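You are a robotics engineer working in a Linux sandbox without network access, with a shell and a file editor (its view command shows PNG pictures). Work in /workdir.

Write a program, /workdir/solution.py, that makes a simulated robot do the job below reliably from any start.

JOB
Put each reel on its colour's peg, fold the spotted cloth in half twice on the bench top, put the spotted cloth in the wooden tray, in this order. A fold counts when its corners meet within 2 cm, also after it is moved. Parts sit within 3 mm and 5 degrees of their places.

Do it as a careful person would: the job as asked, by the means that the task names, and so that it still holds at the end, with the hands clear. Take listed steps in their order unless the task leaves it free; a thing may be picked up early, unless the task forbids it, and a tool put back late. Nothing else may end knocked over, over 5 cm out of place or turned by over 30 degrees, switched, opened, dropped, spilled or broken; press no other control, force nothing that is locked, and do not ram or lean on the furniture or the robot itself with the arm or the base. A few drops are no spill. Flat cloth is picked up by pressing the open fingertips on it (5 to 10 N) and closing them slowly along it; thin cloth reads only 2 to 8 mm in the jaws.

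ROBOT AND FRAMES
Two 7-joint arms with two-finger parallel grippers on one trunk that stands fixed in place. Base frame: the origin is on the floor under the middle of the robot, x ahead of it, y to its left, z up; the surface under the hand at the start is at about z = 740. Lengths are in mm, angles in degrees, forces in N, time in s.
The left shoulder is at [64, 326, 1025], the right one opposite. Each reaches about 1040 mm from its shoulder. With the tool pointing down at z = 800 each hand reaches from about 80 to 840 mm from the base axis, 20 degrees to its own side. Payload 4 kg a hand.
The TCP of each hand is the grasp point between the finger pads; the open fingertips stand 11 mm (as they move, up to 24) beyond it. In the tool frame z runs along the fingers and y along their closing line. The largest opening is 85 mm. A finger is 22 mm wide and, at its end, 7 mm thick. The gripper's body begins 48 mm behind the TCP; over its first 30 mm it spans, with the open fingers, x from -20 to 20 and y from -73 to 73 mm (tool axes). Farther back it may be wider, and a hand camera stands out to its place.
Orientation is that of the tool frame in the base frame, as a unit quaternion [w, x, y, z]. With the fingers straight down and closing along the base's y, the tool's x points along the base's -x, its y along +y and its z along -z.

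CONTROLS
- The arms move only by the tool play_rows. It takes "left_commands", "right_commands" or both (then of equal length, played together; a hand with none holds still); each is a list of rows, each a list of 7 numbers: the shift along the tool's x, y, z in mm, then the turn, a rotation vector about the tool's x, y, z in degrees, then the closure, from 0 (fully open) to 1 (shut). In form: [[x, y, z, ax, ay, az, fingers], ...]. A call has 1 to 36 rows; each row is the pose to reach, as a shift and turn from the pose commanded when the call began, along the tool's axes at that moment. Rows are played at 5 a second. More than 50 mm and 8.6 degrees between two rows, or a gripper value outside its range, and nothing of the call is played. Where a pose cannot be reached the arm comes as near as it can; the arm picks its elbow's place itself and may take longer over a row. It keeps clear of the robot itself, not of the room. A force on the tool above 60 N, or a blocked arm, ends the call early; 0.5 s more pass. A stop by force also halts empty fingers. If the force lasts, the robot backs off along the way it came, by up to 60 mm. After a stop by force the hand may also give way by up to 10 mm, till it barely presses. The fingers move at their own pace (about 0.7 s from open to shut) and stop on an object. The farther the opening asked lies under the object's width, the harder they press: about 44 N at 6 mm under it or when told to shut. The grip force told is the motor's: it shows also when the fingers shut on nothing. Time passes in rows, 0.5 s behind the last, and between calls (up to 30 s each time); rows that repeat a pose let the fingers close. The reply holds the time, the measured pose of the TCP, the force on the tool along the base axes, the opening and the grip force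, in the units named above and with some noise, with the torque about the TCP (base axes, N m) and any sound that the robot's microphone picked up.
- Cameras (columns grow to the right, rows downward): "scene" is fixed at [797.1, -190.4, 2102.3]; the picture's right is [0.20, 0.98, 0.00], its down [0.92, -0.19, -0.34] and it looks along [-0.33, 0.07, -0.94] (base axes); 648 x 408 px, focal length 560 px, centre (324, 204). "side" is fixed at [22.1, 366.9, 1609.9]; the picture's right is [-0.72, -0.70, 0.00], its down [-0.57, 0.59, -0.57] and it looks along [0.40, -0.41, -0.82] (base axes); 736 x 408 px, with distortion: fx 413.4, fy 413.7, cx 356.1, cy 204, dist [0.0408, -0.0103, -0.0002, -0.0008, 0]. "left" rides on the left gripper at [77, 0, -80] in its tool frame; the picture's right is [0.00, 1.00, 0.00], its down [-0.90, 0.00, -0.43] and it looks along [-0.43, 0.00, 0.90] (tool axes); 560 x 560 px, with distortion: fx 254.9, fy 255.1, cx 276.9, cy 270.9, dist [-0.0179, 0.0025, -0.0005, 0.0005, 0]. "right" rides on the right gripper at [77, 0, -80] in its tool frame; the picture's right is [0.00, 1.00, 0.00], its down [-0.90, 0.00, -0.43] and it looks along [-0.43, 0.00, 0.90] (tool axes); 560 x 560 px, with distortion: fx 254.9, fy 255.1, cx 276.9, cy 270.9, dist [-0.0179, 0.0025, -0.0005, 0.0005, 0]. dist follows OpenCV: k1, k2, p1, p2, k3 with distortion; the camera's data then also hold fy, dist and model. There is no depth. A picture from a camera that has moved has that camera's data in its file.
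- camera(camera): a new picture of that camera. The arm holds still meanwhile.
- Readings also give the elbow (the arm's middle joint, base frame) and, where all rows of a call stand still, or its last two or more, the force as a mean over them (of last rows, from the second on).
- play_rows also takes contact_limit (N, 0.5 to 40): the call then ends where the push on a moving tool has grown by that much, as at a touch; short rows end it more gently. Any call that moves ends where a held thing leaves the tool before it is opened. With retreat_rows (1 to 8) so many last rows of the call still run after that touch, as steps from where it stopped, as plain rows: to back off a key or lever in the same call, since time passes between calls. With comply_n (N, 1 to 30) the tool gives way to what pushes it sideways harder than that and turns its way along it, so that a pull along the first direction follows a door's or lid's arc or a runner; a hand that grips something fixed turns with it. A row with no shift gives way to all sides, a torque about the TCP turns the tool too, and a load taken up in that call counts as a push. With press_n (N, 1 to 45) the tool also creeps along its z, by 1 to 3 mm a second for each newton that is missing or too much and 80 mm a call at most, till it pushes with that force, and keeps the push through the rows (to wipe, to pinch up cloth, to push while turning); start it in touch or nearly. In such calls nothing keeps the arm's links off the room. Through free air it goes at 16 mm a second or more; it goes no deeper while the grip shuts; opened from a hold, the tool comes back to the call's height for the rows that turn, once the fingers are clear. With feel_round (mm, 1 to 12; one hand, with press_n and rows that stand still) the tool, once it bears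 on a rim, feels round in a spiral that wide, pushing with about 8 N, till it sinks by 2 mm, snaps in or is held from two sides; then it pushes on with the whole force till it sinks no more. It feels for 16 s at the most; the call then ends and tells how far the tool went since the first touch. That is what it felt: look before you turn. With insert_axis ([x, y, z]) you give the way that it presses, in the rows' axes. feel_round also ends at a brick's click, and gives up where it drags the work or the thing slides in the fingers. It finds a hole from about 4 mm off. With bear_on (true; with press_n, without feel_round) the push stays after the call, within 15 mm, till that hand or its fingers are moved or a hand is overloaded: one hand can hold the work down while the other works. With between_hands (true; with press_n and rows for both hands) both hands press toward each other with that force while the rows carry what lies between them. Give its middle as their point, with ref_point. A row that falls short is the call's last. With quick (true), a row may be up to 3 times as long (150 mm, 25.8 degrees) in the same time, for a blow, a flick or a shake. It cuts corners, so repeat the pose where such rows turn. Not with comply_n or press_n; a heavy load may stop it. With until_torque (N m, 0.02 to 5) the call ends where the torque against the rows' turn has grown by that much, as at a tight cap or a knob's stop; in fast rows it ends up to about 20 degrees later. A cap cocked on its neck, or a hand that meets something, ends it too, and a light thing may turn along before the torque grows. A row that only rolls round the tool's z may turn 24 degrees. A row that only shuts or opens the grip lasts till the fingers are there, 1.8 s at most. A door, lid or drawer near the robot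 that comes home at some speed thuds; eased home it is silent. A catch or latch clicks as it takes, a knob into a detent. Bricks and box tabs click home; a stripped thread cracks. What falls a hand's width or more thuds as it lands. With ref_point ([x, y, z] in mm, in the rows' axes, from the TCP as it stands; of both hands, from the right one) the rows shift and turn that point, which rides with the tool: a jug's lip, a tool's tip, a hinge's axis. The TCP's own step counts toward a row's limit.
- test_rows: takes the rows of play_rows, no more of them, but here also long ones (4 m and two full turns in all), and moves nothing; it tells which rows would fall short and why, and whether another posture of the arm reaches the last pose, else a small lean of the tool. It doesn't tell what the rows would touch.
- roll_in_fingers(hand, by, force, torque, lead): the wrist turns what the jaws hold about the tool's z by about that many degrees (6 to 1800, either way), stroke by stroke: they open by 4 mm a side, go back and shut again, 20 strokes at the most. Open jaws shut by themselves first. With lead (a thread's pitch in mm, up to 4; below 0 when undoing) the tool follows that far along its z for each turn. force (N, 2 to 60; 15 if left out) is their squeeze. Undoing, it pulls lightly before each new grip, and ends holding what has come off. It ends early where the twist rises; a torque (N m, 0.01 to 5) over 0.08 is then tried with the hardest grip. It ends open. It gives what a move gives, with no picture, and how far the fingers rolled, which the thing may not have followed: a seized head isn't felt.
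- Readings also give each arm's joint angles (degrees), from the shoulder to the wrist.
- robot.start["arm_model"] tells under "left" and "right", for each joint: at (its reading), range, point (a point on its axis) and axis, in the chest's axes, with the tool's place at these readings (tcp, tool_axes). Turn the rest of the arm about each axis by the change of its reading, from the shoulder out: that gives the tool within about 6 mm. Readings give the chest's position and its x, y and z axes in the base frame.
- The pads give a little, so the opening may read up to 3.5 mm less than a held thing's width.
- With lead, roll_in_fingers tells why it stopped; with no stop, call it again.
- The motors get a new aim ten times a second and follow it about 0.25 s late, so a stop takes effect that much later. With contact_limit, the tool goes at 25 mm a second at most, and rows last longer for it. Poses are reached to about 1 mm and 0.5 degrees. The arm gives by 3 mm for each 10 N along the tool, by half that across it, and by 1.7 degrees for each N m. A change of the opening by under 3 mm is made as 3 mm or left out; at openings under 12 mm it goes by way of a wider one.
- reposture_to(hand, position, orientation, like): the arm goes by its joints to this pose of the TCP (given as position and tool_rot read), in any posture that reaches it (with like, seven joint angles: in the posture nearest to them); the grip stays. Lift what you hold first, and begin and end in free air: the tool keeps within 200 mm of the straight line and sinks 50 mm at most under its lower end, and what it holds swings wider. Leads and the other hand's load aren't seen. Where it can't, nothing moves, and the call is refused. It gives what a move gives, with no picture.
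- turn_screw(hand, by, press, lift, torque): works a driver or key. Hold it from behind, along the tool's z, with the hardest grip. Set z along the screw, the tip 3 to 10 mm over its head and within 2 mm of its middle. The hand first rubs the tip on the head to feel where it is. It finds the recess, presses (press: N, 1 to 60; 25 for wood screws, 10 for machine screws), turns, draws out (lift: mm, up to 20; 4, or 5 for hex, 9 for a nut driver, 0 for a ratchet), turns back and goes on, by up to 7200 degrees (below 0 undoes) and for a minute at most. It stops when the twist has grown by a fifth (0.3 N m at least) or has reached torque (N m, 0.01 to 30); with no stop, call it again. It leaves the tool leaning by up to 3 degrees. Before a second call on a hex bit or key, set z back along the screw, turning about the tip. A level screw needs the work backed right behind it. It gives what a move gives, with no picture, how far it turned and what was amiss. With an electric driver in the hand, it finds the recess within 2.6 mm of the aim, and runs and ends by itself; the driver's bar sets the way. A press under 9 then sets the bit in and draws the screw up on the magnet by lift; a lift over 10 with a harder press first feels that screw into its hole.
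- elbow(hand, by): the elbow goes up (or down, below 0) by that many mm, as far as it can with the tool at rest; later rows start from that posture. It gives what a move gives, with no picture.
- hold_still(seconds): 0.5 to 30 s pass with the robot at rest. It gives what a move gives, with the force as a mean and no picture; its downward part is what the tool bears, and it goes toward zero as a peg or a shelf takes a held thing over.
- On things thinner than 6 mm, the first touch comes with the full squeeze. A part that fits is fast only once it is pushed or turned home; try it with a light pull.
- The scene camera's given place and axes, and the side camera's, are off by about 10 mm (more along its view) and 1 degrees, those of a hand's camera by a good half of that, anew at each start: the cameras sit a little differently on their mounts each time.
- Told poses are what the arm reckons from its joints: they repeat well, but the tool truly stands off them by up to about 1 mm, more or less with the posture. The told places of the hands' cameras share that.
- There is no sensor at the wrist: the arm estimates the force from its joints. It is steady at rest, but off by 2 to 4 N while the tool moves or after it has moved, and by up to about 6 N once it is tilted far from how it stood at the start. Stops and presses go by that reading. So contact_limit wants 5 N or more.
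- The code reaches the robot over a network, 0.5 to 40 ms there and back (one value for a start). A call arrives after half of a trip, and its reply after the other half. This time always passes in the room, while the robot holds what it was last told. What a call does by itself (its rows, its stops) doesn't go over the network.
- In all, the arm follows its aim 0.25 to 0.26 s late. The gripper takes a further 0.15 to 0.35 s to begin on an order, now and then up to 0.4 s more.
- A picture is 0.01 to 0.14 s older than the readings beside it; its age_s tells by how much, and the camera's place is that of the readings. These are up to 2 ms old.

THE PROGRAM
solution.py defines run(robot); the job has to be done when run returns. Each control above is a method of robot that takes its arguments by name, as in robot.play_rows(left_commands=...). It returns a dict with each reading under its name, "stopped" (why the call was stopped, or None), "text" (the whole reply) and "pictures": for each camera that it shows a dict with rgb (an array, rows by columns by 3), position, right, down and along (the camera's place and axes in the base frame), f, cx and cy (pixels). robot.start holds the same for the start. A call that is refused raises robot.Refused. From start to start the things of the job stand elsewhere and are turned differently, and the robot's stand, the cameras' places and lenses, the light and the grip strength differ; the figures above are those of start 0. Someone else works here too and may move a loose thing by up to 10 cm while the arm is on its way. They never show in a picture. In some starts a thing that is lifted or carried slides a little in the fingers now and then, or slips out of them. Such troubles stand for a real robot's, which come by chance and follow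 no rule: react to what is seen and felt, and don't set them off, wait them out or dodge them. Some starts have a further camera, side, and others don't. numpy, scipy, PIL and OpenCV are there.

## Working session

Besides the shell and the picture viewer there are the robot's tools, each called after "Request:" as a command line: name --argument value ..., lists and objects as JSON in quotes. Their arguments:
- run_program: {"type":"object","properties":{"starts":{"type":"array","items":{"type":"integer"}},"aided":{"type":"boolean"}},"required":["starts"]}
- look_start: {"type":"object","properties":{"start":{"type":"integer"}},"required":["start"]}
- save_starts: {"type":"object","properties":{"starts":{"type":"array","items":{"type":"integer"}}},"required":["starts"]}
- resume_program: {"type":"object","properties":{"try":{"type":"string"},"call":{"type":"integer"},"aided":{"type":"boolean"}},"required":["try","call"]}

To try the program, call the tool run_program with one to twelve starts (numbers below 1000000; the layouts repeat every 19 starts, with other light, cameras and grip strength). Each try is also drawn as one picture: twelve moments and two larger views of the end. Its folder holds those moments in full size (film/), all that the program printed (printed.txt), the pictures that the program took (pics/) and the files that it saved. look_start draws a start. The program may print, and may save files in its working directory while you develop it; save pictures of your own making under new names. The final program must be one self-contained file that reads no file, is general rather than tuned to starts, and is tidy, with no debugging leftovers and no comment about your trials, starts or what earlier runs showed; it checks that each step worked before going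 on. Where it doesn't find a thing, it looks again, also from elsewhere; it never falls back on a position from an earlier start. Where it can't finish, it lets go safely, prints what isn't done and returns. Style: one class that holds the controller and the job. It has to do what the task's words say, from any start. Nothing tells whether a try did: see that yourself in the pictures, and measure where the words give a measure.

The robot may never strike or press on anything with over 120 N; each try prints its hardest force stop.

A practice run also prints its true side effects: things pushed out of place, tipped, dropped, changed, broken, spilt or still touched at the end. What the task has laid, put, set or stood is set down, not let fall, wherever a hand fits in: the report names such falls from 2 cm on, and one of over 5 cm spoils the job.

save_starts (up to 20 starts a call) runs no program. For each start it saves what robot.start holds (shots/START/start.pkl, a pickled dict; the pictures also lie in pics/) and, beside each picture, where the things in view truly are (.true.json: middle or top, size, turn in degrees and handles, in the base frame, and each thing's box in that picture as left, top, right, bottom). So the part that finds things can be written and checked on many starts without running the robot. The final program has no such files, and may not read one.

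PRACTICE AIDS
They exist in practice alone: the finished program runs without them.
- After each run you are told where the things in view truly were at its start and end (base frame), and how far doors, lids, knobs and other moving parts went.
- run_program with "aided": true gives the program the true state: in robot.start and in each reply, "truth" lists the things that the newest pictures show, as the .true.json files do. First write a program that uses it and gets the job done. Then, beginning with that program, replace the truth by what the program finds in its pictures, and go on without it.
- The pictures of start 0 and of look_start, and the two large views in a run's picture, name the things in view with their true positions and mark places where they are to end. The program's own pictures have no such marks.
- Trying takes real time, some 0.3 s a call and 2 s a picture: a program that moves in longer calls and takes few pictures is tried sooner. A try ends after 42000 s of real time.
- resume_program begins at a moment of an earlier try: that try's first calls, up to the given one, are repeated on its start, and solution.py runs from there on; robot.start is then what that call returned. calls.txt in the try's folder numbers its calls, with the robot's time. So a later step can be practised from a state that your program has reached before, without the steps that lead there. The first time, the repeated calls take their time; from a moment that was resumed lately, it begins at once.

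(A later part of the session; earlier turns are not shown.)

```bash
cd /workdir && ls . src dev runs | head -100 && cat mk.sh && cat src/a_head.py src/a_tools.py
```

```text
.:
__pycache__
dev
exp
mk.sh
pics
runs
shots
solution.py
src
start0
view

dev:
base.py
dbg.py
ds.py
e1.py
e10.py
e11.py
e12.py
e2.py
e3.py
e4.py
e5.py
e6.py
e7.py
e8.py
e9.py
kin.py
last.py
mont.py
multi.py
off.py
ov.py
ov2.py
own.py
own2.py
reach.py
sheet.py
t1.py
t2.py
top.py
x_cloth.py
x_data.py
x_reels.py
zoom.py

runs:
002_start10
004_start0
005_start0
006_start0
007_start0
008_start0
009_start0
010_start0
011_start0
012_start0
013_start0
014_start0
015_start0
016_start0
017_start0
018_start0
019_start0
020_start0
021_start0
022_start0
023_start1
023_start10
023_start4
024_start0
024_start14
024_start15
024_start16
024_start18
024_start2
024_start22
024_start28
024_start7
024_start8
025_start0
025_start1
025_start11
026_start0
026_start1
026_start15
027_start0
027_start1
027_start11
027_start14
027_start2

src:
a_head.py
a_tools.py
b_motion.py
c_sight.py
d_parts.py
#!/bin/bash
# usage: mk.sh experiment [extra python]
cd /workdir; cat src/*.py dev/dbg.py dev/$1.py > solution.py; echo "$2" >> solution.py; python3 -m py_compile solution.py
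"""Put the reels on their pegs, fold the spotted cloth twice and lay it in the tray."""
from collections import namedtuple
from itertools import combinations, product

import cv2
import numpy as np
from scipy import ndimage
from scipy.optimize import least_squares
from scipy.sparse.csgraph import connected_components
from scipy.spatial import cKDTree
from scipy.spatial.transform import Rotation

X, Y, Z = np.eye(3)
HANDS = ("left", "right")
SIDE = {"left": 1, "right": -1}
FULL_OPENING = 85.0
FINGER_REACH = ([0, 20, 30, 40, 50, 60, 70, 85], [24, 23.6, 23, 22.1, 20.7, 18.9, 16.4, 11])
FINGER_WIDTH = 22.0
WRIST_BEHIND_TCP = 310.0
CAMERA_IN_TOOL = np.array([77.0, 0.0, -80.0])
EASY_POSTURE = [-10, 25, -35, 85, 15, 75, 140]
BENCH_Z = 740.0
CLOTH_Z = BENCH_Z + 1.5
COLOURS = ("red", "yellow", "blue", "green", "black")
DARK = len(COLOURS)
REEL_RADIUS, REEL_LENGTH = 15.0, 40.0
PEG_PITCH, PEG_LENGTH = 49.2, 30.0
DISC_Z = BENCH_Z + 23.3
BOARD_Z = BENCH_Z + 9.0
CARRY_Z = BENCH_Z + 112.0
# Yaw, pitch, height and offset from the cloth's middle of the views that calibrate a hand's camera.
CLOTH_VIEWS = ((30, -7, 400, 0, 0), (80, -28, 300, 20, -80), (100, -7, 200, -100, 120),
               (140, 10, 290, 0, 0), (190, -7, 200, 100, 120), (240, -7, 320, -90, -90))

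Part = namedtuple("Part", "place turn score fit")
Cloth = namedtuple("Cloth", "spots outline corners")


def attitude(yaw=0.0, pitch=0.0, roll=0.0):
    """Tool axes. All zero: fingers down, closing along y; pitch leans the fingers away from the camera."""
    turn = Rotation.from_euler("ZYX", [yaw, -pitch, roll], degrees=True)
    return turn.as_matrix() @ np.diag([-1.0, 1.0, -1.0])


def heading(degrees):
    return np.array([np.cos(np.radians(degrees)), np.sin(np.radians(degrees)), 0.0])


def bearing(vector):
    return np.degrees(np.arctan2(vector[1], vector[0]))


def unit(vector):
    return vector / np.linalg.norm(vector, axis=-1, keepdims=True)


def wrap(angle, period=360.0):
    return (angle + period / 2) % period - period / 2


def pose(point, yaw=0.0, pitch=0.0, roll=0.0, opening=FULL_OPENING):
    """A hand's pose: TCP, attitude and opening in one vector, so that poses can be interpolated."""
    return np.array([*point, yaw, pitch, roll, opening], float)


def tip_pose(point, yaw=0.0, pitch=0.0, roll=0.0, opening=FULL_OPENING):
    """The pose that puts the middle between the fingertips at a point."""
    along = attitude(yaw, pitch, roll)[:, 2]
    return pose(point - along * np.interp(opening, *FINGER_REACH), yaw, pitch, roll, opening)


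def corner_pose(point, yaw, pitch, opening=0.0):
    """The pose that puts the lowest edge of the leaning fingertips at a point."""
    edge = attitude(yaw, pitch)[:, 0] * FINGER_WIDTH / 2 * np.clip(pitch / 12, -1, 1)
    return tip_pose(point - edge, yaw, pitch, opening=opening)


def moved(start, shift=(0, 0, 0), opening=None):
    return np.array([*(start[:3] + shift), *start[3:6], start[6] if opening is None else opening])




def flat(vector):
    return np.array([vector[0], vector[1], 0.0])


def at_height(point, z):
    return np.array([point[0], point[1], z])


def across(vector):
    """The level direction a quarter turn to the left of a vector."""
    return heading(bearing(vector) + 90)


def mirrored(points, origin, direction):
    normal = across(direction)
    return points - 2 * np.outer((points - origin) @ normal, normal)


def meeting_point(origins, directions):
    """The point nearest to some lines, and its distance from each."""
    normals = np.eye(3) - directions[:, :, None] * directions[:, None, :]
    point = np.linalg.lstsq(normals.sum(0), np.einsum("nij,nj->i", normals, origins), rcond=None)[0]
    return point, np.linalg.norm(np.einsum("nij,nj->ni", normals, point - origins), axis=1)


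def fitted_line(points):
    middle = points.mean(0)
    return middle, np.linalg.svd(points - middle, full_matrices=False)[2][0]


def blurred(image, sigma):
    return cv2.GaussianBlur(image.astype(np.float32), (0, 0), sigma)


def blueness(rgb):
    """Blue over red: the light's strength drops out, and pale cloth stands out from pale wood."""
    light = np.log(blurred(rgb, 1.2).clip(0) + 3)
    return light[..., 2] - light[..., 0]


def local_level(values, mask, sigma):
    """The mean of the masked values around each pixel."""
    small = [cv2.resize(a.astype(np.float32), None, fx=0.125, fy=0.125, interpolation=cv2.INTER_AREA)
             for a in (values * mask, mask)]
    total, weight = (blurred(a, sigma / 8) + 1e-3 * a.mean() for a in small)
    return cv2.resize(total / np.maximum(weight, 1e-9), values.shape[::-1])


def match_spots(known, seen, least=8):
    """Lay known spots (x, y, signed radius) on seen ones.

    Gives the turn and the shift as complex numbers and the paired indices, or None.
    """
    if min(len(known), len(seen)) < least:
        return None
    a, b = (s[:, 0] + 1j * s[:, 1] for s in (known, seen))
    alike = np.abs(known[:, 2, None] - seen[:, 2]) < 0.8 + 0.15 * np.abs(seen[:, 2])
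    guesses = []
    for m, n in combinations(np.argsort(-np.abs(seen[:, 2]))[:9], 2):
        first, second = np.meshgrid(a[alike[:, m]], a[alike[:, n]])
        fits = np.abs(np.abs(second - first) / abs(b[n] - b[m]) - 1) < 0.15
        turns = (b[n] - b[m]) / (second - first)[fits]
        guesses.extend(zip(turns, b[m] - turns * first[fits]))
    if not guesses:
        return None
    turns, shifts = np.array(guesses).T
    places = (b - shifts[:, None]) / turns[:, None]
    gaps, nearest = cKDTree(known[:, :2]).query(np.stack([places.real, places.imag], axis=-1))
    turn, shift = guesses[np.argmax(np.sum(alike[nearest, np.arange(len(b))] * np.exp(-(gaps / 4) ** 2), axis=1))]
    for limit in (6, 5, 4, 4):
        gaps = np.where(alike, np.abs((turn * a + shift)[:, None] - b), np.inf)
        i = np.flatnonzero(gaps.min(1) < limit)
        j = gaps.argmin(1)[i]
        if len(i) < least:
            return None
        turn = np.vdot(a[i] - a[i].mean(), b[j] - b[j].mean()) / np.sum(np.abs(a[i] - a[i].mean()) ** 2)
        shift = b[j].mean() - turn * a[i].mean()
    turn /= abs(turn)
    return turn, b[j].mean() - turn * a[i].mean(), i, j


def carried(points, turn, shift):
    """Points of the bench's plane, turned and shifted."""
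    places = turn * (points[..., 0] + 1j * points[..., 1]) + shift
    return np.stack([places.real, places.imag, points[..., 2]], axis=-1)


def whole_corners(corners):
    """The corners as a parallelogram. One that is hidden or curled up is put where the others say it is."""
    signs = np.array([[1], [-1], [1], [-1]])
    if np.linalg.norm(np.sum(signs * corners, axis=0)) < 6:
        return corners - signs * np.mean(signs * corners, axis=0)
    choices = []
    for k in range(4):
        a, b, c = (corners[(k + n) % 4] for n in (1, 2, 3))
        if abs(unit(a - b) @ unit(c - b)) < 0.08:
            choices.append((np.linalg.norm(np.cross(a - b, c - b)), np.roll([a + c - b, a, b, c], k, axis=0)))
    return max(choices, key=lambda choice: choice[0])[1] if choices else None


def above(values, limit, width=0.16):
    return np.clip(0.5 + (values - limit) / width, 0, 1)


def colour_maps(rgb, valid):
    """How much each pixel looks like each of the COLOURS, and how dark it is, measured against the wood."""
    light = rgb.sum(2)
    wood = np.median(rgb[valid & (light > np.percentile(light[valid], 60))], axis=0)
    level = np.log((blurred(rgb, 0.7) + 4) / (wood + 4))
    warm, cool, bright = level[..., 0] - level[..., 1], level[..., 2] - level[..., 1], level.max(2)
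    coloured = [above(warm, 0.52, 0.25) * above(cool, -0.55),
                above(0.65 * bright - cool, 0.38, 0.25) * above(warm, -0.06) * above(-warm, -0.5),
                above(cool, 0.44, 0.2) * above(warm, -0.55),
                above(-warm, 0.13) * above(-cool, 0.26)]
    black = np.maximum(above(-bright, 1.1, 0.4), above(-bright, 0.5) * above(cool - warm, 0.2, 0.12))
    black *= above(cool, -0.3) * (1 - np.max(coloured, axis=0))
    return np.dstack([*coloured, black, above(-bright, 0.7, 0.8)]).astype(np.float32)


def ring(radius, z, count, normal, area, channel, gain, cost):
    """Samples of a surface: point, normal (None: outward), area, map, and the score gain * map - cost."""
    around = np.array([heading(a) for a in (np.arange(count) + 0.37 * (z + radius)) * 360 / count])
    normals = around if normal is None else np.tile(normal, (count, 1))
    return np.c_[around * radius + z * Z, normals, np.tile([area / count, channel, gain, cost], (count, 1))]


def reel_shape(colour):
    channel = COLOURS.index(colour)
    band = 2 * np.pi * REEL_RADIUS * 3.4
    parts = [ring(REEL_RADIUS, z, 22, None, band, channel, 2, 1) for z in np.linspace(-15.3, 15.3, 10)]
    for end in (-1, 1):
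        z = end * REEL_LENGTH / 2
        parts += [ring(1.5, z, 4, end * Z, 150, DARK, 1, 0), ring(3.2, z, 10, end * Z, 350, DARK, 1, 0),
                  ring(5.5, z, 14, end * Z, 500, DARK, -1, 0),
                  ring(13, z, 16, end * Z, 300, channel, -1, 0)]
    return np.concatenate(parts)


def peg_shape(colour):
    """A peg on its coloured disc, from the disc's middle."""
    channel = COLOURS.index(colour)
    parts = [ring(r, 0, 20, Z, area, channel, gain, 0)
             for r, area, gain in ((11, 150, 1), (16.5, 400, 1), (20, 400, -1), (24, 150, -1))]
    for radius, top, gain in ((2.0, PEG_LENGTH - 1, 1), (6.5, PEG_LENGTH + 3, -1)):
        parts += [ring(radius, z, 8, None, 150, channel, gain, 0) for z in np.linspace(top - 18, top, 6)]
    return np.concatenate(parts)


def stand_shape(colours=COLOURS):
    along = np.eye(10)[0] * PEG_PITCH
    return np.concatenate([peg_shape(colour) + (COLOURS.index(colour) - 2) * along for colour in colours])


def standing_on(axis):
    """The least turn that brings z onto an axis."""
    return Rotation.align_vectors([axis], [Z])[0]


def segment_gaps(points, a, b):
    share = np.clip((points - a) @ (b - a) / ((b - a) @ (b - a)), 0, 1)
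    return np.linalg.norm(points - a - share[:, None] * (b - a), axis=1)


def hand_surface(opening):
    """Points on the outside of the gripper, in the tool's frame."""
    inner, tip = opening / 2, np.interp(opening, *FINGER_REACH)
    boxes = [((-11, 11), (inner + 1, inner + 8), (tip - 20, tip)), ((-11, 11), (inner + 2, inner + 15), (tip - 40, tip - 22)),
             ((-20, 20), (inner + 4, inner + 30), (-48, tip - 42)), ((-20, 20), (0, 73), (-78, -48)),
             ((-60, -35), (0, 38), (-125, -80)), ((65, 100), (0, 38), (-110, -75)), ((-45, 45), (0, 45), (-260, -125))]
    points = np.array([p for box in boxes for p in product(*(np.linspace(*span, 4) for span in box))])
    return np.r_[points, points * [1, -1, 1]]
```

```bash
cd /workdir && cat src/b_motion.py src/c_sight.py
```

```text
class Job:
    """Controller and job."""

    class Trouble(Exception):
        """A step could not be done."""

    def __init__(self, robot):
        self.robot = robot
        self.state = robot.start
        chest = np.array(robot.start["chest position"])
        axes = np.array(robot.start["chest axes"])
        self.shoulder = {h: chest + np.array(robot.start["arm_model"][h]["point"][1]) @ axes for h in HANDS}
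        self.aim = {h: pose(self.state[h + "_position"]) for h in HANDS}
        self.mount = {h: np.zeros(6) for h in HANDS}

    # ------------------------------------------------------------------ moving

    def measured(self, hand):
        w, x, y, z = self.state[hand + "_tool_rot"]
        return np.array(self.state[hand + "_position"]), Rotation.from_quat([x, y, z, w]).as_matrix()

    def here(self, hand):
        """The measured pose, with the yaw on the same turn as the last aim and the opening last asked."""
        point, axes = self.measured(hand)
        yaw, pitch, roll = Rotation.from_matrix(axes @ attitude()).as_euler("ZYX", degrees=True)
        last = self.aim[hand]
        return pose(point, last[3] + wrap(yaw - last[3]), -pitch, roll, last[6])

    def width(self, hand):
        return self.state[hand + "_width"]

    def rows(self, hand, poses):
        point, axes = self.measured(hand)
        return [[*map(float, (p[:3] - point) @ axes),
                 *map(float, Rotation.from_matrix(axes.T @ attitude(*p[3:6])).as_rotvec(degrees=True)),
                 float(np.clip(1 - p[6] / FULL_OPENING, 0, 1))] for p in poses]

    def sample(self, paths, step, turn, least):
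        """Cut the hands' waypoints into rows that keep in step with each other."""
        knots = np.stack([[self.here(h), *np.atleast_2d(path)] for h, path in paths.items()], axis=1)
        rows = []
        for a, b in zip(knots, knots[1:]):
            count = max(np.linalg.norm((b - a)[:, :3], axis=1).max() / step,
                        np.linalg.norm((b - a)[:, 3:6], axis=1).max() / turn, least)
            rows.extend(np.linspace(a, b, int(np.ceil(count)) + 1)[1:])
        return np.array(rows)

    def play(self, paths, step=40.0, turn=7.0, least=1, settle=0, **options):
        """Follow waypoints. Gives the reason of an early end, or None."""
        rows = self.sample(paths, step, turn, least)
        rows = np.concatenate([rows, rows[-1:].repeat(settle, axis=0)])
        while len(rows):
            turned = np.abs(rows[:, :, 3] - [self.here(h)[3] for h in paths]).max(axis=1)
            count = min(36, np.argmax(turned > 160) or len(rows))
            batch, rows = rows[:count], rows[count:]
            commands = {h + "_commands": self.rows(h, batch[:, i]) for i, h in enumerate(paths)}
            self.state = self.robot.play_rows(**commands, **options)
            for i, hand in enumerate(paths):
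                self.aim[hand] = batch[-1, i]
            if self.state["stopped"]:
                return self.state["stopped"]
            if "out of reach" in self.state["text"]:
                return "out of reach"
        return None

    def go(self, paths, **options):
        """Follow waypoints through free space; raise if the hands don't get there."""
        stop = self.play(paths, **options)
        for _ in range(2):
            if stop and "left the tool" in stop:
                stop = self.play({h: np.atleast_2d(p)[-1] for h, p in paths.items()}, **options)
        if stop:
            raise self.Trouble(f"a move ended early ({stop})")

    def can_reach(self, paths):
        rows = self.sample(paths, 150.0, 45.0, 1)
        if len(rows) > 36:
            rows = rows[np.linspace(0, len(rows) - 1, 36).round().astype(int)]
        reply = self.robot.test_rows(**{h + "_commands": self.rows(h, rows[:, i]) for i, h in enumerate(paths)})
        return "fall short" not in reply["text"]

    def stretch(self, hand, target):
        """The vector from the shoulder to the wrist at a pose."""
        return target[:3] - attitude(*target[3:6])[:, 2] * WRIST_BEHIND_TCP - self.shoulder[hand]

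    def within_reach(self, hand, target):
        """The pose, shifted level so that the arm is neither stretched nor cramped."""
        arm = self.stretch(hand, target)
        level = np.linalg.norm(arm[:2])
        limit = np.sqrt(max(690.0 ** 2 - arm[2] ** 2, 0))
        return moved(target, np.append(arm[:2], 0) * (np.clip(level, 290, limit) / level - 1))

    def reposture(self, hand, target):
        x, y, z, w = map(float, Rotation.from_matrix(attitude(*target[3:6])).as_quat())
        self.state = self.robot.reposture_to(hand=hand, position=[float(v) for v in target[:3]],
                                             orientation=[w, x, y, z], like=EASY_POSTURE)
        self.aim[hand] = moved(target, opening=self.aim[hand][6])

    def viewpoint(self, hand, point, height, yaw=0.0, pitch=-7.0):
        """A reachable pose from which the camera, at about that height, has a point of the bench well in view."""
        camera = at_height(point, BENCH_Z + height) - heading(yaw) * height * np.tan(np.radians(pitch + 7))
        return self.within_reach(hand, pose(camera - attitude(yaw, pitch) @ CAMERA_IN_TOOL, yaw, pitch))


    # ------------------------------------------------------------------ cameras

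    def snap(self, hand):
        view = dict(self.robot.camera(camera=hand)["pictures"][hand], hand=hand)
        view["valid"] = self.clear_of_fingers(view, *self.measured(hand), self.width(hand))
        return view

    def clear_of_fingers(self, view, tcp, axes, opening):
        hidden = np.zeros(view["rgb"].shape[:2], np.uint8)
        inner, tip = opening / 2 - 7, np.interp(opening, *FINGER_REACH) + 5
        edges = ((inner, tip), (inner + 22, tip), (95, -45), (inner - 2, -25))
        for side in (-1, 1):
            finger = np.array([[x, side * y, z] for x in (-17, 17) for y, z in edges])
            pixels = self.project(view, tcp + finger @ axes.T).round().astype(np.int32)
            cv2.fillConvexPoly(hidden, cv2.convexHull(pixels), 1)
        hidden[np.flatnonzero(hidden.any(1))[0] + 130:] = 1
        hidden[[0, 1]] = hidden[:, [0, 1, -2, -1]] = 1
        return hidden == 0

    def look_from(self, hand, target):
        self.go({hand: target}, settle=2)
        return self.snap(hand)

    def lens(self, view):
        """The camera's place and axes, with the error of its mount taken out."""
        shift, turn = np.split(self.mount[view["hand"]], 2)
        axes = np.array([view["right"], view["down"], view["along"]])
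        return view["position"] + shift @ axes, Rotation.from_rotvec(turn, degrees=True).as_matrix() @ axes

    def project(self, view, points):
        place, axes = self.lens(view)
        seen = (points - place) @ axes.T
        x, y = (np.clip(seen[..., i] / np.maximum(seen[..., 2], 1e-3), -2, 2) for i in range(2))
        k1, k2, p1, p2, _ = view["dist"]
        r2 = x * x + y * y
        bend = 1 + k1 * r2 + k2 * r2 * r2
        return np.stack([view["cx"] + view["f"] * (x * bend + 2 * p1 * x * y + p2 * (r2 + 2 * x * x)),
                         view["cy"] + view["fy"] * (y * bend + 2 * p2 * x * y + p1 * (r2 + 2 * y * y))], axis=-1)

    def rays(self, view, pixels):
        matrix = np.array([[view["f"], 0, view["cx"]], [0, view["fy"], view["cy"]], [0, 0, 1]])
        ideal = cv2.undistortPoints(np.array(pixels, float).reshape(-1, 1, 2), matrix, np.array(view["dist"]))[:, 0]
        return unit(np.c_[ideal, np.ones(len(ideal))] @ self.lens(view)[1])

    def on_level(self, view, pixels, z):
        place, rays = self.lens(view)[0], self.rays(view, pixels)
        return place + rays * ((z - place[2]) / rays[:, 2:])

    def colours_at(self, view, points):
        """The colours seen at a grid of points, and which of them are in view and clear of the fingers."""
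        u, v = np.moveaxis(self.project(view, points).astype(np.float32), -1, 0)
        rgb = cv2.remap(view["rgb"].astype(np.float32), u, v, cv2.INTER_LINEAR, borderMode=cv2.BORDER_REPLICATE)
        return rgb, cv2.remap(view["valid"].astype(np.uint8), u, v, cv2.INTER_NEAREST) > 0

    def plan(self, view, middle, half, z):
        """The view as seen from straight above, a pixel a millimetre: its points, colours and valid pixels."""
        x, y = np.mgrid[-half:half, -half:half]
        points = np.stack([x + middle[0], y + middle[1], np.full(x.shape, z)], axis=-1)
        return points, *self.colours_at(view, points)

    def calibrate(self, views):
        """Find how the hand cameras sit on their mounts, from the cloth's spots seen from several sides."""
        known = max((v["spots"] for v in views), key=len)
        tracks = []
        for view in views:
            match = match_spots(known, view["spots"], least=25)
            if match:
                places = np.c_[view["spots"][match[3], :2], np.full(len(match[3]), CLOTH_Z)]
                tracks.append((view, match[2], self.project(view, places)))
        if min(sum(view["hand"] == hand for view, _, _ in tracks) for hand in HANDS) < 3:
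            return False
        spot = np.concatenate([track[1] for track in tracks])

        def scatter(mounts):
            self.mount = dict(zip(HANDS, np.split(mounts, 2)))
            places = np.concatenate([self.on_level(view, pixels, CLOTH_Z)[:, :2] for view, _, pixels in tracks])
            means = np.stack([np.bincount(spot, c)[spot] for c in places.T], axis=1) / np.bincount(spot)[spot, None]
            return np.r_[(places - means).ravel(), mounts * np.tile([0.05] * 3 + [0.5] * 3, 2)]

        mounts = least_squares(scatter, np.zeros(12)).x
        mounts = least_squares(scatter, mounts, loss="cauchy", f_scale=0.3).x
        self.dbg = np.median(np.abs(scatter(mounts)))
        return np.median(np.abs(scatter(mounts))) < 0.6

    # ------------------------------------------------------------------ seeing the cloth

    def find_spots(self, view, middle, half, z=CLOTH_Z):
        """The cloth's spots as x, y and radius; the radius of a brown one is negative."""
        points, rgb, valid = self.plan(view, middle, half, z)
        if valid.sum() < 1000:
            return np.zeros((0, 3))
        tint = blueness(rgb)
        light = rgb.sum(2)
        ground = valid & (light > np.percentile(light[valid], 50))
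        tint -= np.percentile(tint[ground], 75)
        spots = []
        for sign, limit in ((-1, 0.3), (1, 0.35)):
            labels, _ = ndimage.label((sign * tint > limit) | ~valid)
            for index, box in enumerate(ndimage.find_objects(labels), 1):
                blob = labels[box] == index
                if 30 < blob.sum() < 1100 and valid[box][blob].all():
                    places = points[box][blob][:, :2]
                    short, long = np.sqrt(np.linalg.eigvalsh(np.cov(places.T)))
                    if long < 2.2 * short and 4 * np.pi * short * long < 1.15 * blob.sum():
                        spots.append([*places.mean(0), sign * np.sqrt(blob.sum() / np.pi)])
        if len(spots) < 4:
            return np.zeros((0, 3))
        spots = np.array(spots)
        tree = cKDTree(spots[:, :2])
        _, groups = connected_components(tree.sparse_distance_matrix(tree, 48.0))
        return spots[groups == np.bincount(groups).argmax()]

    def outline(self, view, spots, z=CLOTH_Z):
        """The points of the cloth's outline around some of its spots, as far as it is in view."""
        points, rgb, valid = self.plan(view, spots[:, :2].mean(0), 320, z)
        tint = blueness(rgb)
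        hull = cv2.convexHull((spots[:, 1::-1] - points[0, 0, 1::-1]).round().astype(np.int32))
        core = cv2.fillConvexPoly(np.zeros(tint.shape, np.uint8), hull, 1) > 0
        away = ndimage.distance_transform_edt(~core)
        tint -= np.percentile(tint[core & valid], 65)
        plain = ndimage.binary_erosion(valid & (tint > -0.24) & (tint < 0.16), iterations=4)
        cloth = local_level(tint, plain & (away < 6), 25)
        wood = local_level(tint, plain & (away > 40) & (away < 70), 35)
        mask = (tint > (cloth + np.minimum(wood, cloth - 0.05)) / 2) & (tint < 0.3) & (away < 45) | core
        mask = ndimage.binary_opening(ndimage.binary_fill_holes(mask | ~valid & (away < 45)), iterations=2)
        contours, _ = cv2.findContours(mask.astype(np.uint8), cv2.RETR_EXTERNAL, cv2.CHAIN_APPROX_NONE)
        columns, rows = max(contours, key=cv2.contourArea)[:, 0].T
        clear = ndimage.binary_erosion(valid & (away < 45), iterations=4)[rows, columns]
        return points[rows[clear], columns[clear]]

    def corner_of(self, outline, near, directions):
        """Where the two edges meet that leave a corner in about these directions; None if they aren't seen."""
        inward = unit(directions.sum(0))
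        outline = outline[np.linalg.norm(outline - near, axis=1) < 70]
        if len(outline) < 40:
            return None
        tip = outline[np.argmin(outline @ inward)]
        distance = np.linalg.norm(outline - tip, axis=1)
        side = np.argmax((outline - tip) @ directions.T, axis=1)
        edges = [outline[(distance > 4) & (distance < 28) & (side == k)] for k in range(2)]
        if min(map(len, edges)) < 15:
            return None
        origins, lines = map(np.array, zip(*map(fitted_line, edges)))
        if np.abs(np.sum(lines * directions, axis=1)).min() < 0.85:
            return None
        return meeting_point(origins, lines)[0] - 0.7 * inward

    def corner_from(self, views, outlines, near, directions):
        """A corner of the cloth in space, where the views' lines of sight to it meet; NaN if they don't."""
        found = [(self.lens(view)[0], self.corner_of(outline, near, directions)) for view, outline in zip(views, outlines)]
        found = np.array([pair for pair in found if pair[1] is not None])
        while len(found) >= 3:
            corner, misses = meeting_point(found[:, 0], unit(found[:, 1] - found[:, 0]))
            if misses.max() < 2.5:
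                return corner
            found = np.delete(found, misses.argmax(), axis=0)
        return np.full(3, np.nan)

    def learn_cloth(self, views):
        """The flat cloth's spots, outline and corners (near left, near right, far right, far left); or None."""
        for view in views:
            view["spots"] = self.find_spots(view, self.cloth_middle, 300)
        views = [view for view in views if len(view["spots"]) > 25]
        spots = max((view["spots"] for view in views), key=len)
        outlines = [self.outline(view, view["spots"]) for view in views]
        ahead = heading(wrap(cv2.minAreaRect(spots[:, :2].astype(np.float32))[2], 90))
        corners = []
        for a, b in ((-1, 1), (-1, -1), (1, -1), (1, 1)):
            sides = np.array([a * ahead, b * across(ahead)])
            near = at_height(spots[np.argmax(spots[:, :2] @ sides.sum(0)[:2])], CLOTH_Z) + 12 * sides.sum(0)
            corners.append(at_height(self.corner_from(views, outlines, near, -sides), CLOTH_Z))
        corners = whole_corners(np.array(corners))
        return None if corners is None else Cloth(spots, np.concatenate(outlines), corners)
```

```bash
cd /workdir && cat src/d_parts.py src/e_survey.py src/f_reels.py
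```

```text
    # ------------------------------------------------------------------ seeing the reels and the stand

    def maps(self, view):
        if "maps" not in view:
            view["maps"] = colour_maps(view["rgb"].astype(np.float32), view["valid"])
        return view["maps"]

    def agreement(self, shape, views, places, turns):
        """For each pose of a shape: the score of its surface in the views, and the best score it could have."""
        points = places[:, None] + shape[:, :3] @ turns.transpose(0, 2, 1)
        normals = shape[:, 3:6] @ turns.transpose(0, 2, 1)
        area, channel, gain, cost = shape[:, 6:].T
        score, most = np.zeros((2, len(places)))
        for view in views:
            u, v = np.moveaxis(self.project(view, points).astype(np.float32), -1, 0)
            seen = cv2.remap(view["valid"].astype(np.uint8), u, v, cv2.INTER_NEAREST)
            weight = area * seen * np.sum(normals * unit(self.lens(view)[0] - places)[:, None], axis=2).clip(0)
            values = cv2.remap(self.maps(view), u, v, cv2.INTER_LINEAR)[:, np.arange(len(shape)), channel.astype(int)]
            score += np.sum(weight * (gain * values - cost), axis=1)
            most += weight @ (gain - cost).clip(0)
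        return score, most

    def fit(self, shape, views, place, turn, spread, rounds=12):
        """Shift and turn a shape till it agrees best with the views; spread is in mm and degrees, base axes."""
        rng = np.random.default_rng(0)
        mean, covariance = np.zeros(6), np.diag(np.square(spread))
        for _ in range(rounds):
            tries = np.r_[[mean], rng.multivariate_normal(mean, covariance, 119)]
            turns = Rotation.from_rotvec(tries[:, 3:], degrees=True) * turn
            score, most = self.agreement(shape, views, place + tries[:, :3], turns.as_matrix())
            best = tries[np.argsort(-score)[:16]]
            covariance = 0.25 * covariance + 0.75 * (best - mean).T @ (best - mean) / len(best)
            mean = best.mean(0)
        place, turn = place + mean[:3], Rotation.from_rotvec(mean[3:], degrees=True) * turn
        score, most = self.agreement(shape, views, place[None], turn.as_matrix()[None])
        return Part(place, turn, score[0], score[0] / max(most[0], 300))

    def likely_places(self, views, channel, middle, half, z):
        """Where on a level the views agree on a patch of a colour of about a reel's size."""
        x, y = np.mgrid[-half:half:2, -half:half:2]
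        points = np.stack([x + middle[0], y + middle[1], np.full(x.shape, z)], axis=-1)
        votes = np.zeros(x.shape)
        for view in views:
            u, v = np.moveaxis(self.project(view, points).astype(np.float32), -1, 0)
            colour = cv2.remap(self.maps(view)[..., channel] * view["valid"], u, v, cv2.INTER_LINEAR)
            votes += (blurred(colour, 4) - 2.6 * blurred(colour, 14)).clip(0)
        places = []
        while len(places) < 3 and votes.max() > 0.08:
            places.append(points[np.unravel_index(votes.argmax(), votes.shape)])
            votes[np.linalg.norm(points - places[-1], axis=2) < 30] = 0
        return places

    def best_fit(self, shape, views, guesses, spread, keep=2):
        """Fit a shape from the most promising of some poses."""
        places, turns = zip(*guesses)
        score, _ = self.agreement(shape, views, np.array(places), np.array([t.as_matrix() for t in turns]))
        fits = [self.fit(shape, views, places[k], turns[k], spread, 16) for k in np.argsort(-score)[:keep]]
        return max(fits, key=lambda part: part.score)

    def find_stand(self, views, middle):
        """The stand, upright or tipped, with its x from the first colour's peg to the last one's; or None."""
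        spots = [self.likely_places(views, k, middle, 400, DISC_Z) for k in range(4)]
        guesses = []
        for k, n in combinations(range(4), 2):
            for a, b in product(spots[k], spots[n]):
                if abs(np.linalg.norm(b - a) - (n - k) * PEG_PITCH) < 14:
                    for roll in (0, -90, 90):
                        turn = Rotation.from_euler("ZX", [bearing(b - a), roll], degrees=True)
                        place = (a + b) / 2 + (2 - (k + n) / 2) * PEG_PITCH * unit(b - a)
                        guesses.append((place + bool(roll) * (8 * Z - 10 * turn.apply(Z)), turn))
        if not guesses:
            return None
        stand = self.best_fit(stand_shape(), views, guesses, [4, 4, 4, 6, 2, 2], keep=3)
        return stand if stand.fit > 0.2 else None

    def without_stand(self, view):
        """The view with the discs and pegs blanked, since they have the reels' colours."""
        self.maps(view)
        hidden = np.zeros(view["valid"].shape, np.uint8)
        for k, (radius, top) in product(range(5), ((21, 0), (6, PEG_LENGTH + 2))):
            points = [[(k - 2) * PEG_PITCH, 0, z] + radius * heading(a) for z in (0, top) for a in range(0, 360, 20)]
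            pixels = self.project(view, self.stand.place + self.stand.turn.apply(points))
            cv2.fillConvexPoly(hidden, cv2.convexHull(pixels.round().astype(np.int32)), 1)
        return dict(view, valid=view["valid"] & (hidden == 0))

    def settled(self, colour, views, reel):
        """Refit a reel that nearly stands or nearly lies as doing so exactly."""
        axis = reel.turn.apply(Z) * np.sign(reel.turn.apply(Z)[2])
        if axis[2] > np.cos(np.radians(11)):
            return self.fit(reel_shape(colour), views, reel.place, standing_on(Z), [1, 1, 1, 0, 0, 0], 8)
        if axis[2] < np.sin(np.radians(11)):
            return self.fit(reel_shape(colour), views, reel.place, standing_on(flat(axis)), [1, 1, 1, 0, 0, 3], 8)
        return reel._replace(turn=standing_on(axis))

    def plausible(self, views, reel):
        """Whether a fitted reel matches the views, at a height where it can rest, with pale wood around it."""
        halo = ring(34, 0, 24, Z, 1000, DARK, -1, -1)
        pale, _ = self.agreement(halo, views, at_height(reel.place, BENCH_Z)[None], np.eye(3)[None])
        seen, _ = self.agreement(halo * ([1] * 8 + [0, 1]), views, at_height(reel.place, BENCH_Z)[None], np.eye(3)[None])
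        return reel.fit > 0.28 and BENCH_Z + 8 < reel.place[2] < BENCH_Z + 70 and pale[0] > 0.6 * seen[0]

    def find_reel(self, colour, views, middle, half):
        """A loose reel, standing or lying, with its z along the bore; or None."""
        shape, reels = reel_shape(colour), []
        turns = [Rotation.identity(), *(standing_on(heading(a)) for a in range(0, 180, 20))]
        shifts = [np.array(s) for s in product((-10, -5, 0, 5, 10), (-10, -5, 0, 5, 10), (-6, 0, 7))]
        for place in self.likely_places(views, COLOURS.index(colour), middle, half, BENCH_Z + 21):
            for some in (turns[:1], turns[1:]):
                guesses = [(place + shift, turn) for shift in shifts for turn in some]
                reels.append(self.best_fit(shape, views, guesses, [3, 3, 3, 7, 7, 7], keep=1))
        reels = [reel for reel in reels if self.plausible(views, reel)]
        return self.settled(colour, views, max(reels, key=lambda reel: reel.fit * reel.score)) if reels else None

    # ------------------------------------------------------------------ getting to know the bench

    def park(self, hand):
        """Take a hand up and out to its own side."""
        side = SIDE[hand]
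        start = self.here(hand)
        up = pose(at_height(start, max(start[2], BENCH_Z + 200)), *start[3:6])
        aside = pose([400, self.cloth_middle[1] + side * 420, BENCH_Z + 250], side * 90)
        self.go({hand: [self.within_reach(hand, up), self.within_reach(hand, aside)]})

    def find_cloth(self):
        """Set both arms up over the bench and look for the cloth's middle."""
        for hand in HANDS:
            self.reposture(hand, self.viewpoint(hand, (420, 330 * SIDE[hand]), 420, 60 * SIDE[hand]))
        for hand, point in (("right", (480, -230)), ("right", (480, -480)), ("left", (480, 100)), ("left", (480, 400))):
            view = self.look_from(hand, self.viewpoint(hand, point, 430, 60 * SIDE[hand]))
            spots = self.find_spots(view, point, 420)
            if len(spots) > 25:
                return at_height((spots.min(0) + spots.max(0)) / 2, CLOTH_Z)
        raise self.Trouble("the spotted cloth is nowhere to be seen")

    def study_cloth(self):
        """Look at the flat cloth from all sides with both hands: this calibrates the cameras and measures it."""
        for attempt in range(3):
            self.cloth_middle = self.find_cloth()
            views = []
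            for hand in ("right", "left"):
                for yaw, pitch, height, x, y in CLOTH_VIEWS:
                    point = self.cloth_middle + [x, y * SIDE[hand], 0]
                    target = self.viewpoint(hand, point, height + 15 * attempt, yaw * SIDE[hand], pitch)
                    views.append(self.look_from(hand, target))
                    views[-1]["spots"] = self.find_spots(views[-1], self.cloth_middle, 330)
                if hand == "right":
                    self.park(hand)
            self.cloth = self.calibrate(views) and self.learn_cloth(views)
            if self.cloth:
                self.cloth_middle = self.cloth.corners.mean(0)
                return
        raise self.Trouble("the cloth could not be measured")

    # ------------------------------------------------------------------ the reels

    def seat(self, colour):
        """The middle of a reel that sits on its peg."""
        return self.stand.place + self.stand.turn.apply([(COLOURS.index(colour) - 2) * PEG_PITCH, 0, REEL_LENGTH / 2])

    def views_around(self, point, height, yaws=(270, 180, 90), pitch=14):
        if abs(self.here("left")[3] - yaws[0]) > abs(self.here("left")[3] - yaws[-1]):
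            yaws = yaws[::-1]
        self.rise("left")
        return [self.look_from("left", self.viewpoint("left", point, height, yaw, pitch)) for yaw in yaws]

    def rise(self, hand, z=CARRY_Z):
        start = self.here(hand)
        if start[2] < z - 5:
            self.go({hand: moved(start, Z * (z - start[2]))})

    def locate_stand(self):
        for offset in ((-30, 300), (0, 450), (150, 300), (-150, 300), (0, -400)):
            middle = self.cloth_middle + [*offset, 0]
            self.stand = self.find_stand(self.views_around(middle, 330, (240, 120), 5), middle)
            if self.stand:
                return
        raise self.Trouble("the reel stand is nowhere to be seen")

    def is_seated(self, colour, views):
        shape = reel_shape(colour)
        reel = self.fit(shape[shape[:, 2] > 5], views, self.seat(colour), self.stand.turn, [1, 1, 0.5, 0, 0, 0], 4)
        self.dbg = reel
        return reel.fit > 0.2 and np.linalg.norm(reel.place - self.seat(colour)) < 5

    def survey_reels(self):
        """Note the stand's pose, which reels sit on their pegs and where the others are."""
        views = self.views_around(self.stand.place + 55 * Y, 250)
        self.seated = [colour for colour in COLOURS if self.is_seated(colour, views)]
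        empty = [colour for colour in COLOURS if colour not in self.seated]
        if len(empty) > 2:
            self.stand = self.fit(stand_shape(empty), views, self.stand.place, self.stand.turn, [2, 2, 2, 4, 1, 1], 16)
        views = [self.without_stand(view) for view in views]
        self.reels = {colour: self.find_reel(colour, views, self.stand.place + 60 * Y, 340) for colour in empty}

    def clearance(self, target, ignored=None):
        """How far the gripper at a pose keeps from the bench, the board, the pegs and the reels."""
        points = target[:3] + hand_surface(target[6]) @ attitude(*target[3:6]).T
        local = self.stand.turn.inv().apply(points - self.stand.place)
        over_board = np.all(np.abs(points[:, :2] - self.stand.place[:2] - [0, 40]) < [145, 90], axis=1)
        gaps = [4 + points[:, 2] - np.where(over_board, BOARD_Z, BENCH_Z),
                np.linalg.norm((np.abs(local - [0, 0, -7]) - [120, 20, 7]).clip(0), axis=1)]
        bodies = [(reel.place, reel.turn, REEL_RADIUS) for colour, reel in self.reels.items() if reel and colour != ignored]
        bodies += [(self.seat(colour), self.stand.turn, REEL_RADIUS if colour in self.seated else 4) for colour in COLOURS]
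        for place, turn, radius in bodies:
            local = turn.inv().apply(points - place)
            gaps.append(np.hypot((np.linalg.norm(local[:, :2], axis=1) - radius).clip(0),
                                 (np.abs(local[:, 2]) - REEL_LENGTH / 2).clip(0)))
        return min(gap.min() for gap in gaps)

    def comfortable(self, hand, target):
        """Whether the arm is neither cramped nor stretched at a pose and above it."""
        lengths = [np.linalg.norm(self.stretch(hand, moved(target, Z * z))) for z in (0, 90)]
        return 268 < min(lengths) and max(lengths) < 720

    def best_pose(self, choices, ignored=None):
        """Of (pose, drawback) pairs, the left hand's reachable pose with the best clearance less drawback."""
        rated = [(min(self.clearance(target, ignored), 12) - drawback, target)
                 for target, drawback in choices if self.comfortable("left", target)]
        for rating, target in sorted(rated, key=lambda pair: -pair[0])[:8]:
            if self.clearance(target, ignored) > 1 and self.can_reach({"left": [moved(target, Z * 90), target]}):
                return target
        raise self.Trouble("no room for the hand")

    def grip_for(self, colour):
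        """A standing reel is taken by its top, a lying one aslant so that it can be turned upright."""
        reel = self.reels[colour]
        axis = reel.turn.apply(Z)
        if abs(axis[2]) > 0.75:
            yaws = range(-20, 300, 10) if axis[2] > 0.99 else (bearing(axis) + np.array([70, 90, 270, 290])) % 360
            return self.best_pose([(pose(reel.place + 16 * axis, yaw, pitch, opening=46), abs(yaw - 180) / 60 + abs(pitch) / 4)
                                   for yaw in yaws for pitch in (0, -12, 12, -24, 24)], colour)
        yaws = (bearing(axis) + np.array([0, 180]) + 40) % 360 - 40
        return self.best_pose([(corner_pose(reel.place - 11 * Z - 6 * np.sign(pitch) * heading(yaw), yaw, pitch, opening=44), drawback)
                               for yaw in yaws for pitch, drawback in ((32, 0), (-50, 2), (24, 4), (-42, 6))], colour)

    def look_again(self, colour, views):
        """Refit a reel where it was last seen; None if it is not there any more."""
        reel = self.reels[colour]
        views = [self.without_stand(view) for view in views]
        spread = [1.5, 1.5, 0, 0, 0, 0] if reel.turn.apply(Z)[2] > 0.99 else [1.5, 1.5, 0, 0, 0, 3]
        again = self.fit(reel_shape(colour), views, reel.place, reel.turn, spread, 8)
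        self.note("again", colour, again)
        return again if again.fit > 0.3 and np.linalg.norm(again.place - reel.place) < 8 else None

    def pick(self, colour):
        """Grip a reel. Gives its place and turn in the tool's frame."""
        for _ in range(3):
            grip, last = self.grip_for(colour), self.reels[colour]
            self.rise("left")
            self.go({"left": pose(at_height(grip, CARRY_Z), *grip[3:6])})
            reel = self.look_again(colour, [self.look_from("left", moved(grip, Z * 48, FULL_OPENING))])
            if reel:
                break
            views = [self.without_stand(view) for view in self.views_around(last.place, 220)]
            self.reels[colour] = self.find_reel(colour, views, last.place, 200)
            if not self.reels[colour]:
                raise self.Trouble(f"the {colour} reel has gone")
        else:
            raise self.Trouble(f"the {colour} reel keeps moving")
        grip[:3] += reel.place - last.place
        grip[3] += (reel.turn * last.turn.inv()).as_rotvec(degrees=True)[2]
        self.go({"left": moved(grip, Z * 42)}, settle=2)
        if self.play({"left": grip}, step=6, contact_limit=10):
            raise self.Trouble(f"the hand met something on its way to the {colour} reel")
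        self.go({"left": moved(grip, opening=24)}, settle=1)
        if not self.holds_reel():
            raise self.Trouble(f"the {colour} reel was missed")
        tcp, axes = self.measured("left")
        axis = reel.turn.apply(Z) @ axes * [1, 0, 1]
        return (reel.place - tcp) @ axes * [1, 0, 1], unit(axis)

    def holds_reel(self):
        return 25.5 < self.width("left") < 33

    def upright_pose(self, held, middle, yaw, opening=24):
        """The hand's pose that holds the reel upright with its middle at a point."""
        offset, axis = held
        pitch = np.clip(wrap(np.degrees(np.arctan2(axis[0], axis[2])), 180), -54, 34)
        return pose(middle - attitude(yaw, pitch) @ offset, yaw, pitch, opening=opening)

    def release(self, opening=44):
        start = self.here("left")
        self.go({"left": moved(start, opening=opening)}, settle=1)
        self.go({"left": moved(start, Z * 45, opening)}, step=15)

    def stand_up(self, colour, held):
        """Stand the held reel on a free place of the bench."""
        here = self.here("left")
        choices = []
        for x, y in product((-90, -30, 30, 90, 150), (165, 215)):
            middle = at_height(self.stand.place + [x, y, 0], BENCH_Z + REEL_LENGTH / 2)
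            others = [np.linalg.norm(reel.place - middle) for c, reel in self.reels.items() if reel and c != colour]
            if min(others, default=99) > 62 and self.comfortable("left", pose(middle + 16 * Z)):
                choices += [(self.upright_pose(held, middle, yaw, 44), abs(yaw - here[3]) / 60 + np.linalg.norm(middle - here[:3]) / 200)
                            for yaw in range(-20, 300, 20)]
        target = moved(self.best_pose(choices, colour), opening=24)
        self.rise("left")
        self.go({"left": [pose(at_height(target, CARRY_Z), *target[3:]), moved(target, Z * 8)]})
        self.note("carried", colour, held)
        self.play({"left": moved(target, Z * -5)}, step=2, contact_limit=6)
        tcp, axes = self.measured("left")
        self.release()
        self.reels[colour] = Part(at_height(tcp + axes @ held[0], BENCH_Z + REEL_LENGTH / 2), Rotation.identity(), 0, 0)

    def set_on_peg(self, colour, held):
        row = bearing(self.stand.turn.apply(X))
        choices = [(self.upright_pose(held, self.seat(colour), (row + yaw + 40) % 360 - 40, 40), abs(yaw - 180) / 60)
                   for yaw in (0, 20, 140, 160, 180, 200, 220)]
        target = moved(self.best_pose(choices, colour), opening=24)
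        self.rise("left")
        self.note("lifted", colour, held)
        self.go({"left": [pose(at_height(target, CARRY_Z), *target[3:]), moved(target, Z * (PEG_LENGTH + 4))]}, settle=1)
        self.note("carried", colour, held)
        stop = self.play({"left": moved(target, Z * -3)}, step=3, contact_limit=8)
        self.note("inserted", colour, (stop, self.here("left")[:3] - target[:3]))
        if self.here("left")[2] > target[2] + 3:
            axis = [float(v) for v in -Z @ self.measured("left")[1]]
            self.play({"left": self.here("left")}, least=2, press_n=12, feel_round=5, insert_axis=axis)
            self.note("felt", colour, (self.state["text"][:400], self.here("left")[:3] - target[:3]))
        if self.here("left")[2] > target[2] + 3:
            raise self.Trouble(f"the {colour} reel does not go onto its peg")
        self.release(40)
        self.seated.append(colour)
        del self.reels[colour]

    def put_reel(self, colour):
        for _ in range(3):
            held = self.pick(colour)
            if abs(self.reels[colour].turn.apply(Z)[2]) > 0.99:
                return self.set_on_peg(colour, held)
            self.stand_up(colour, held)
```

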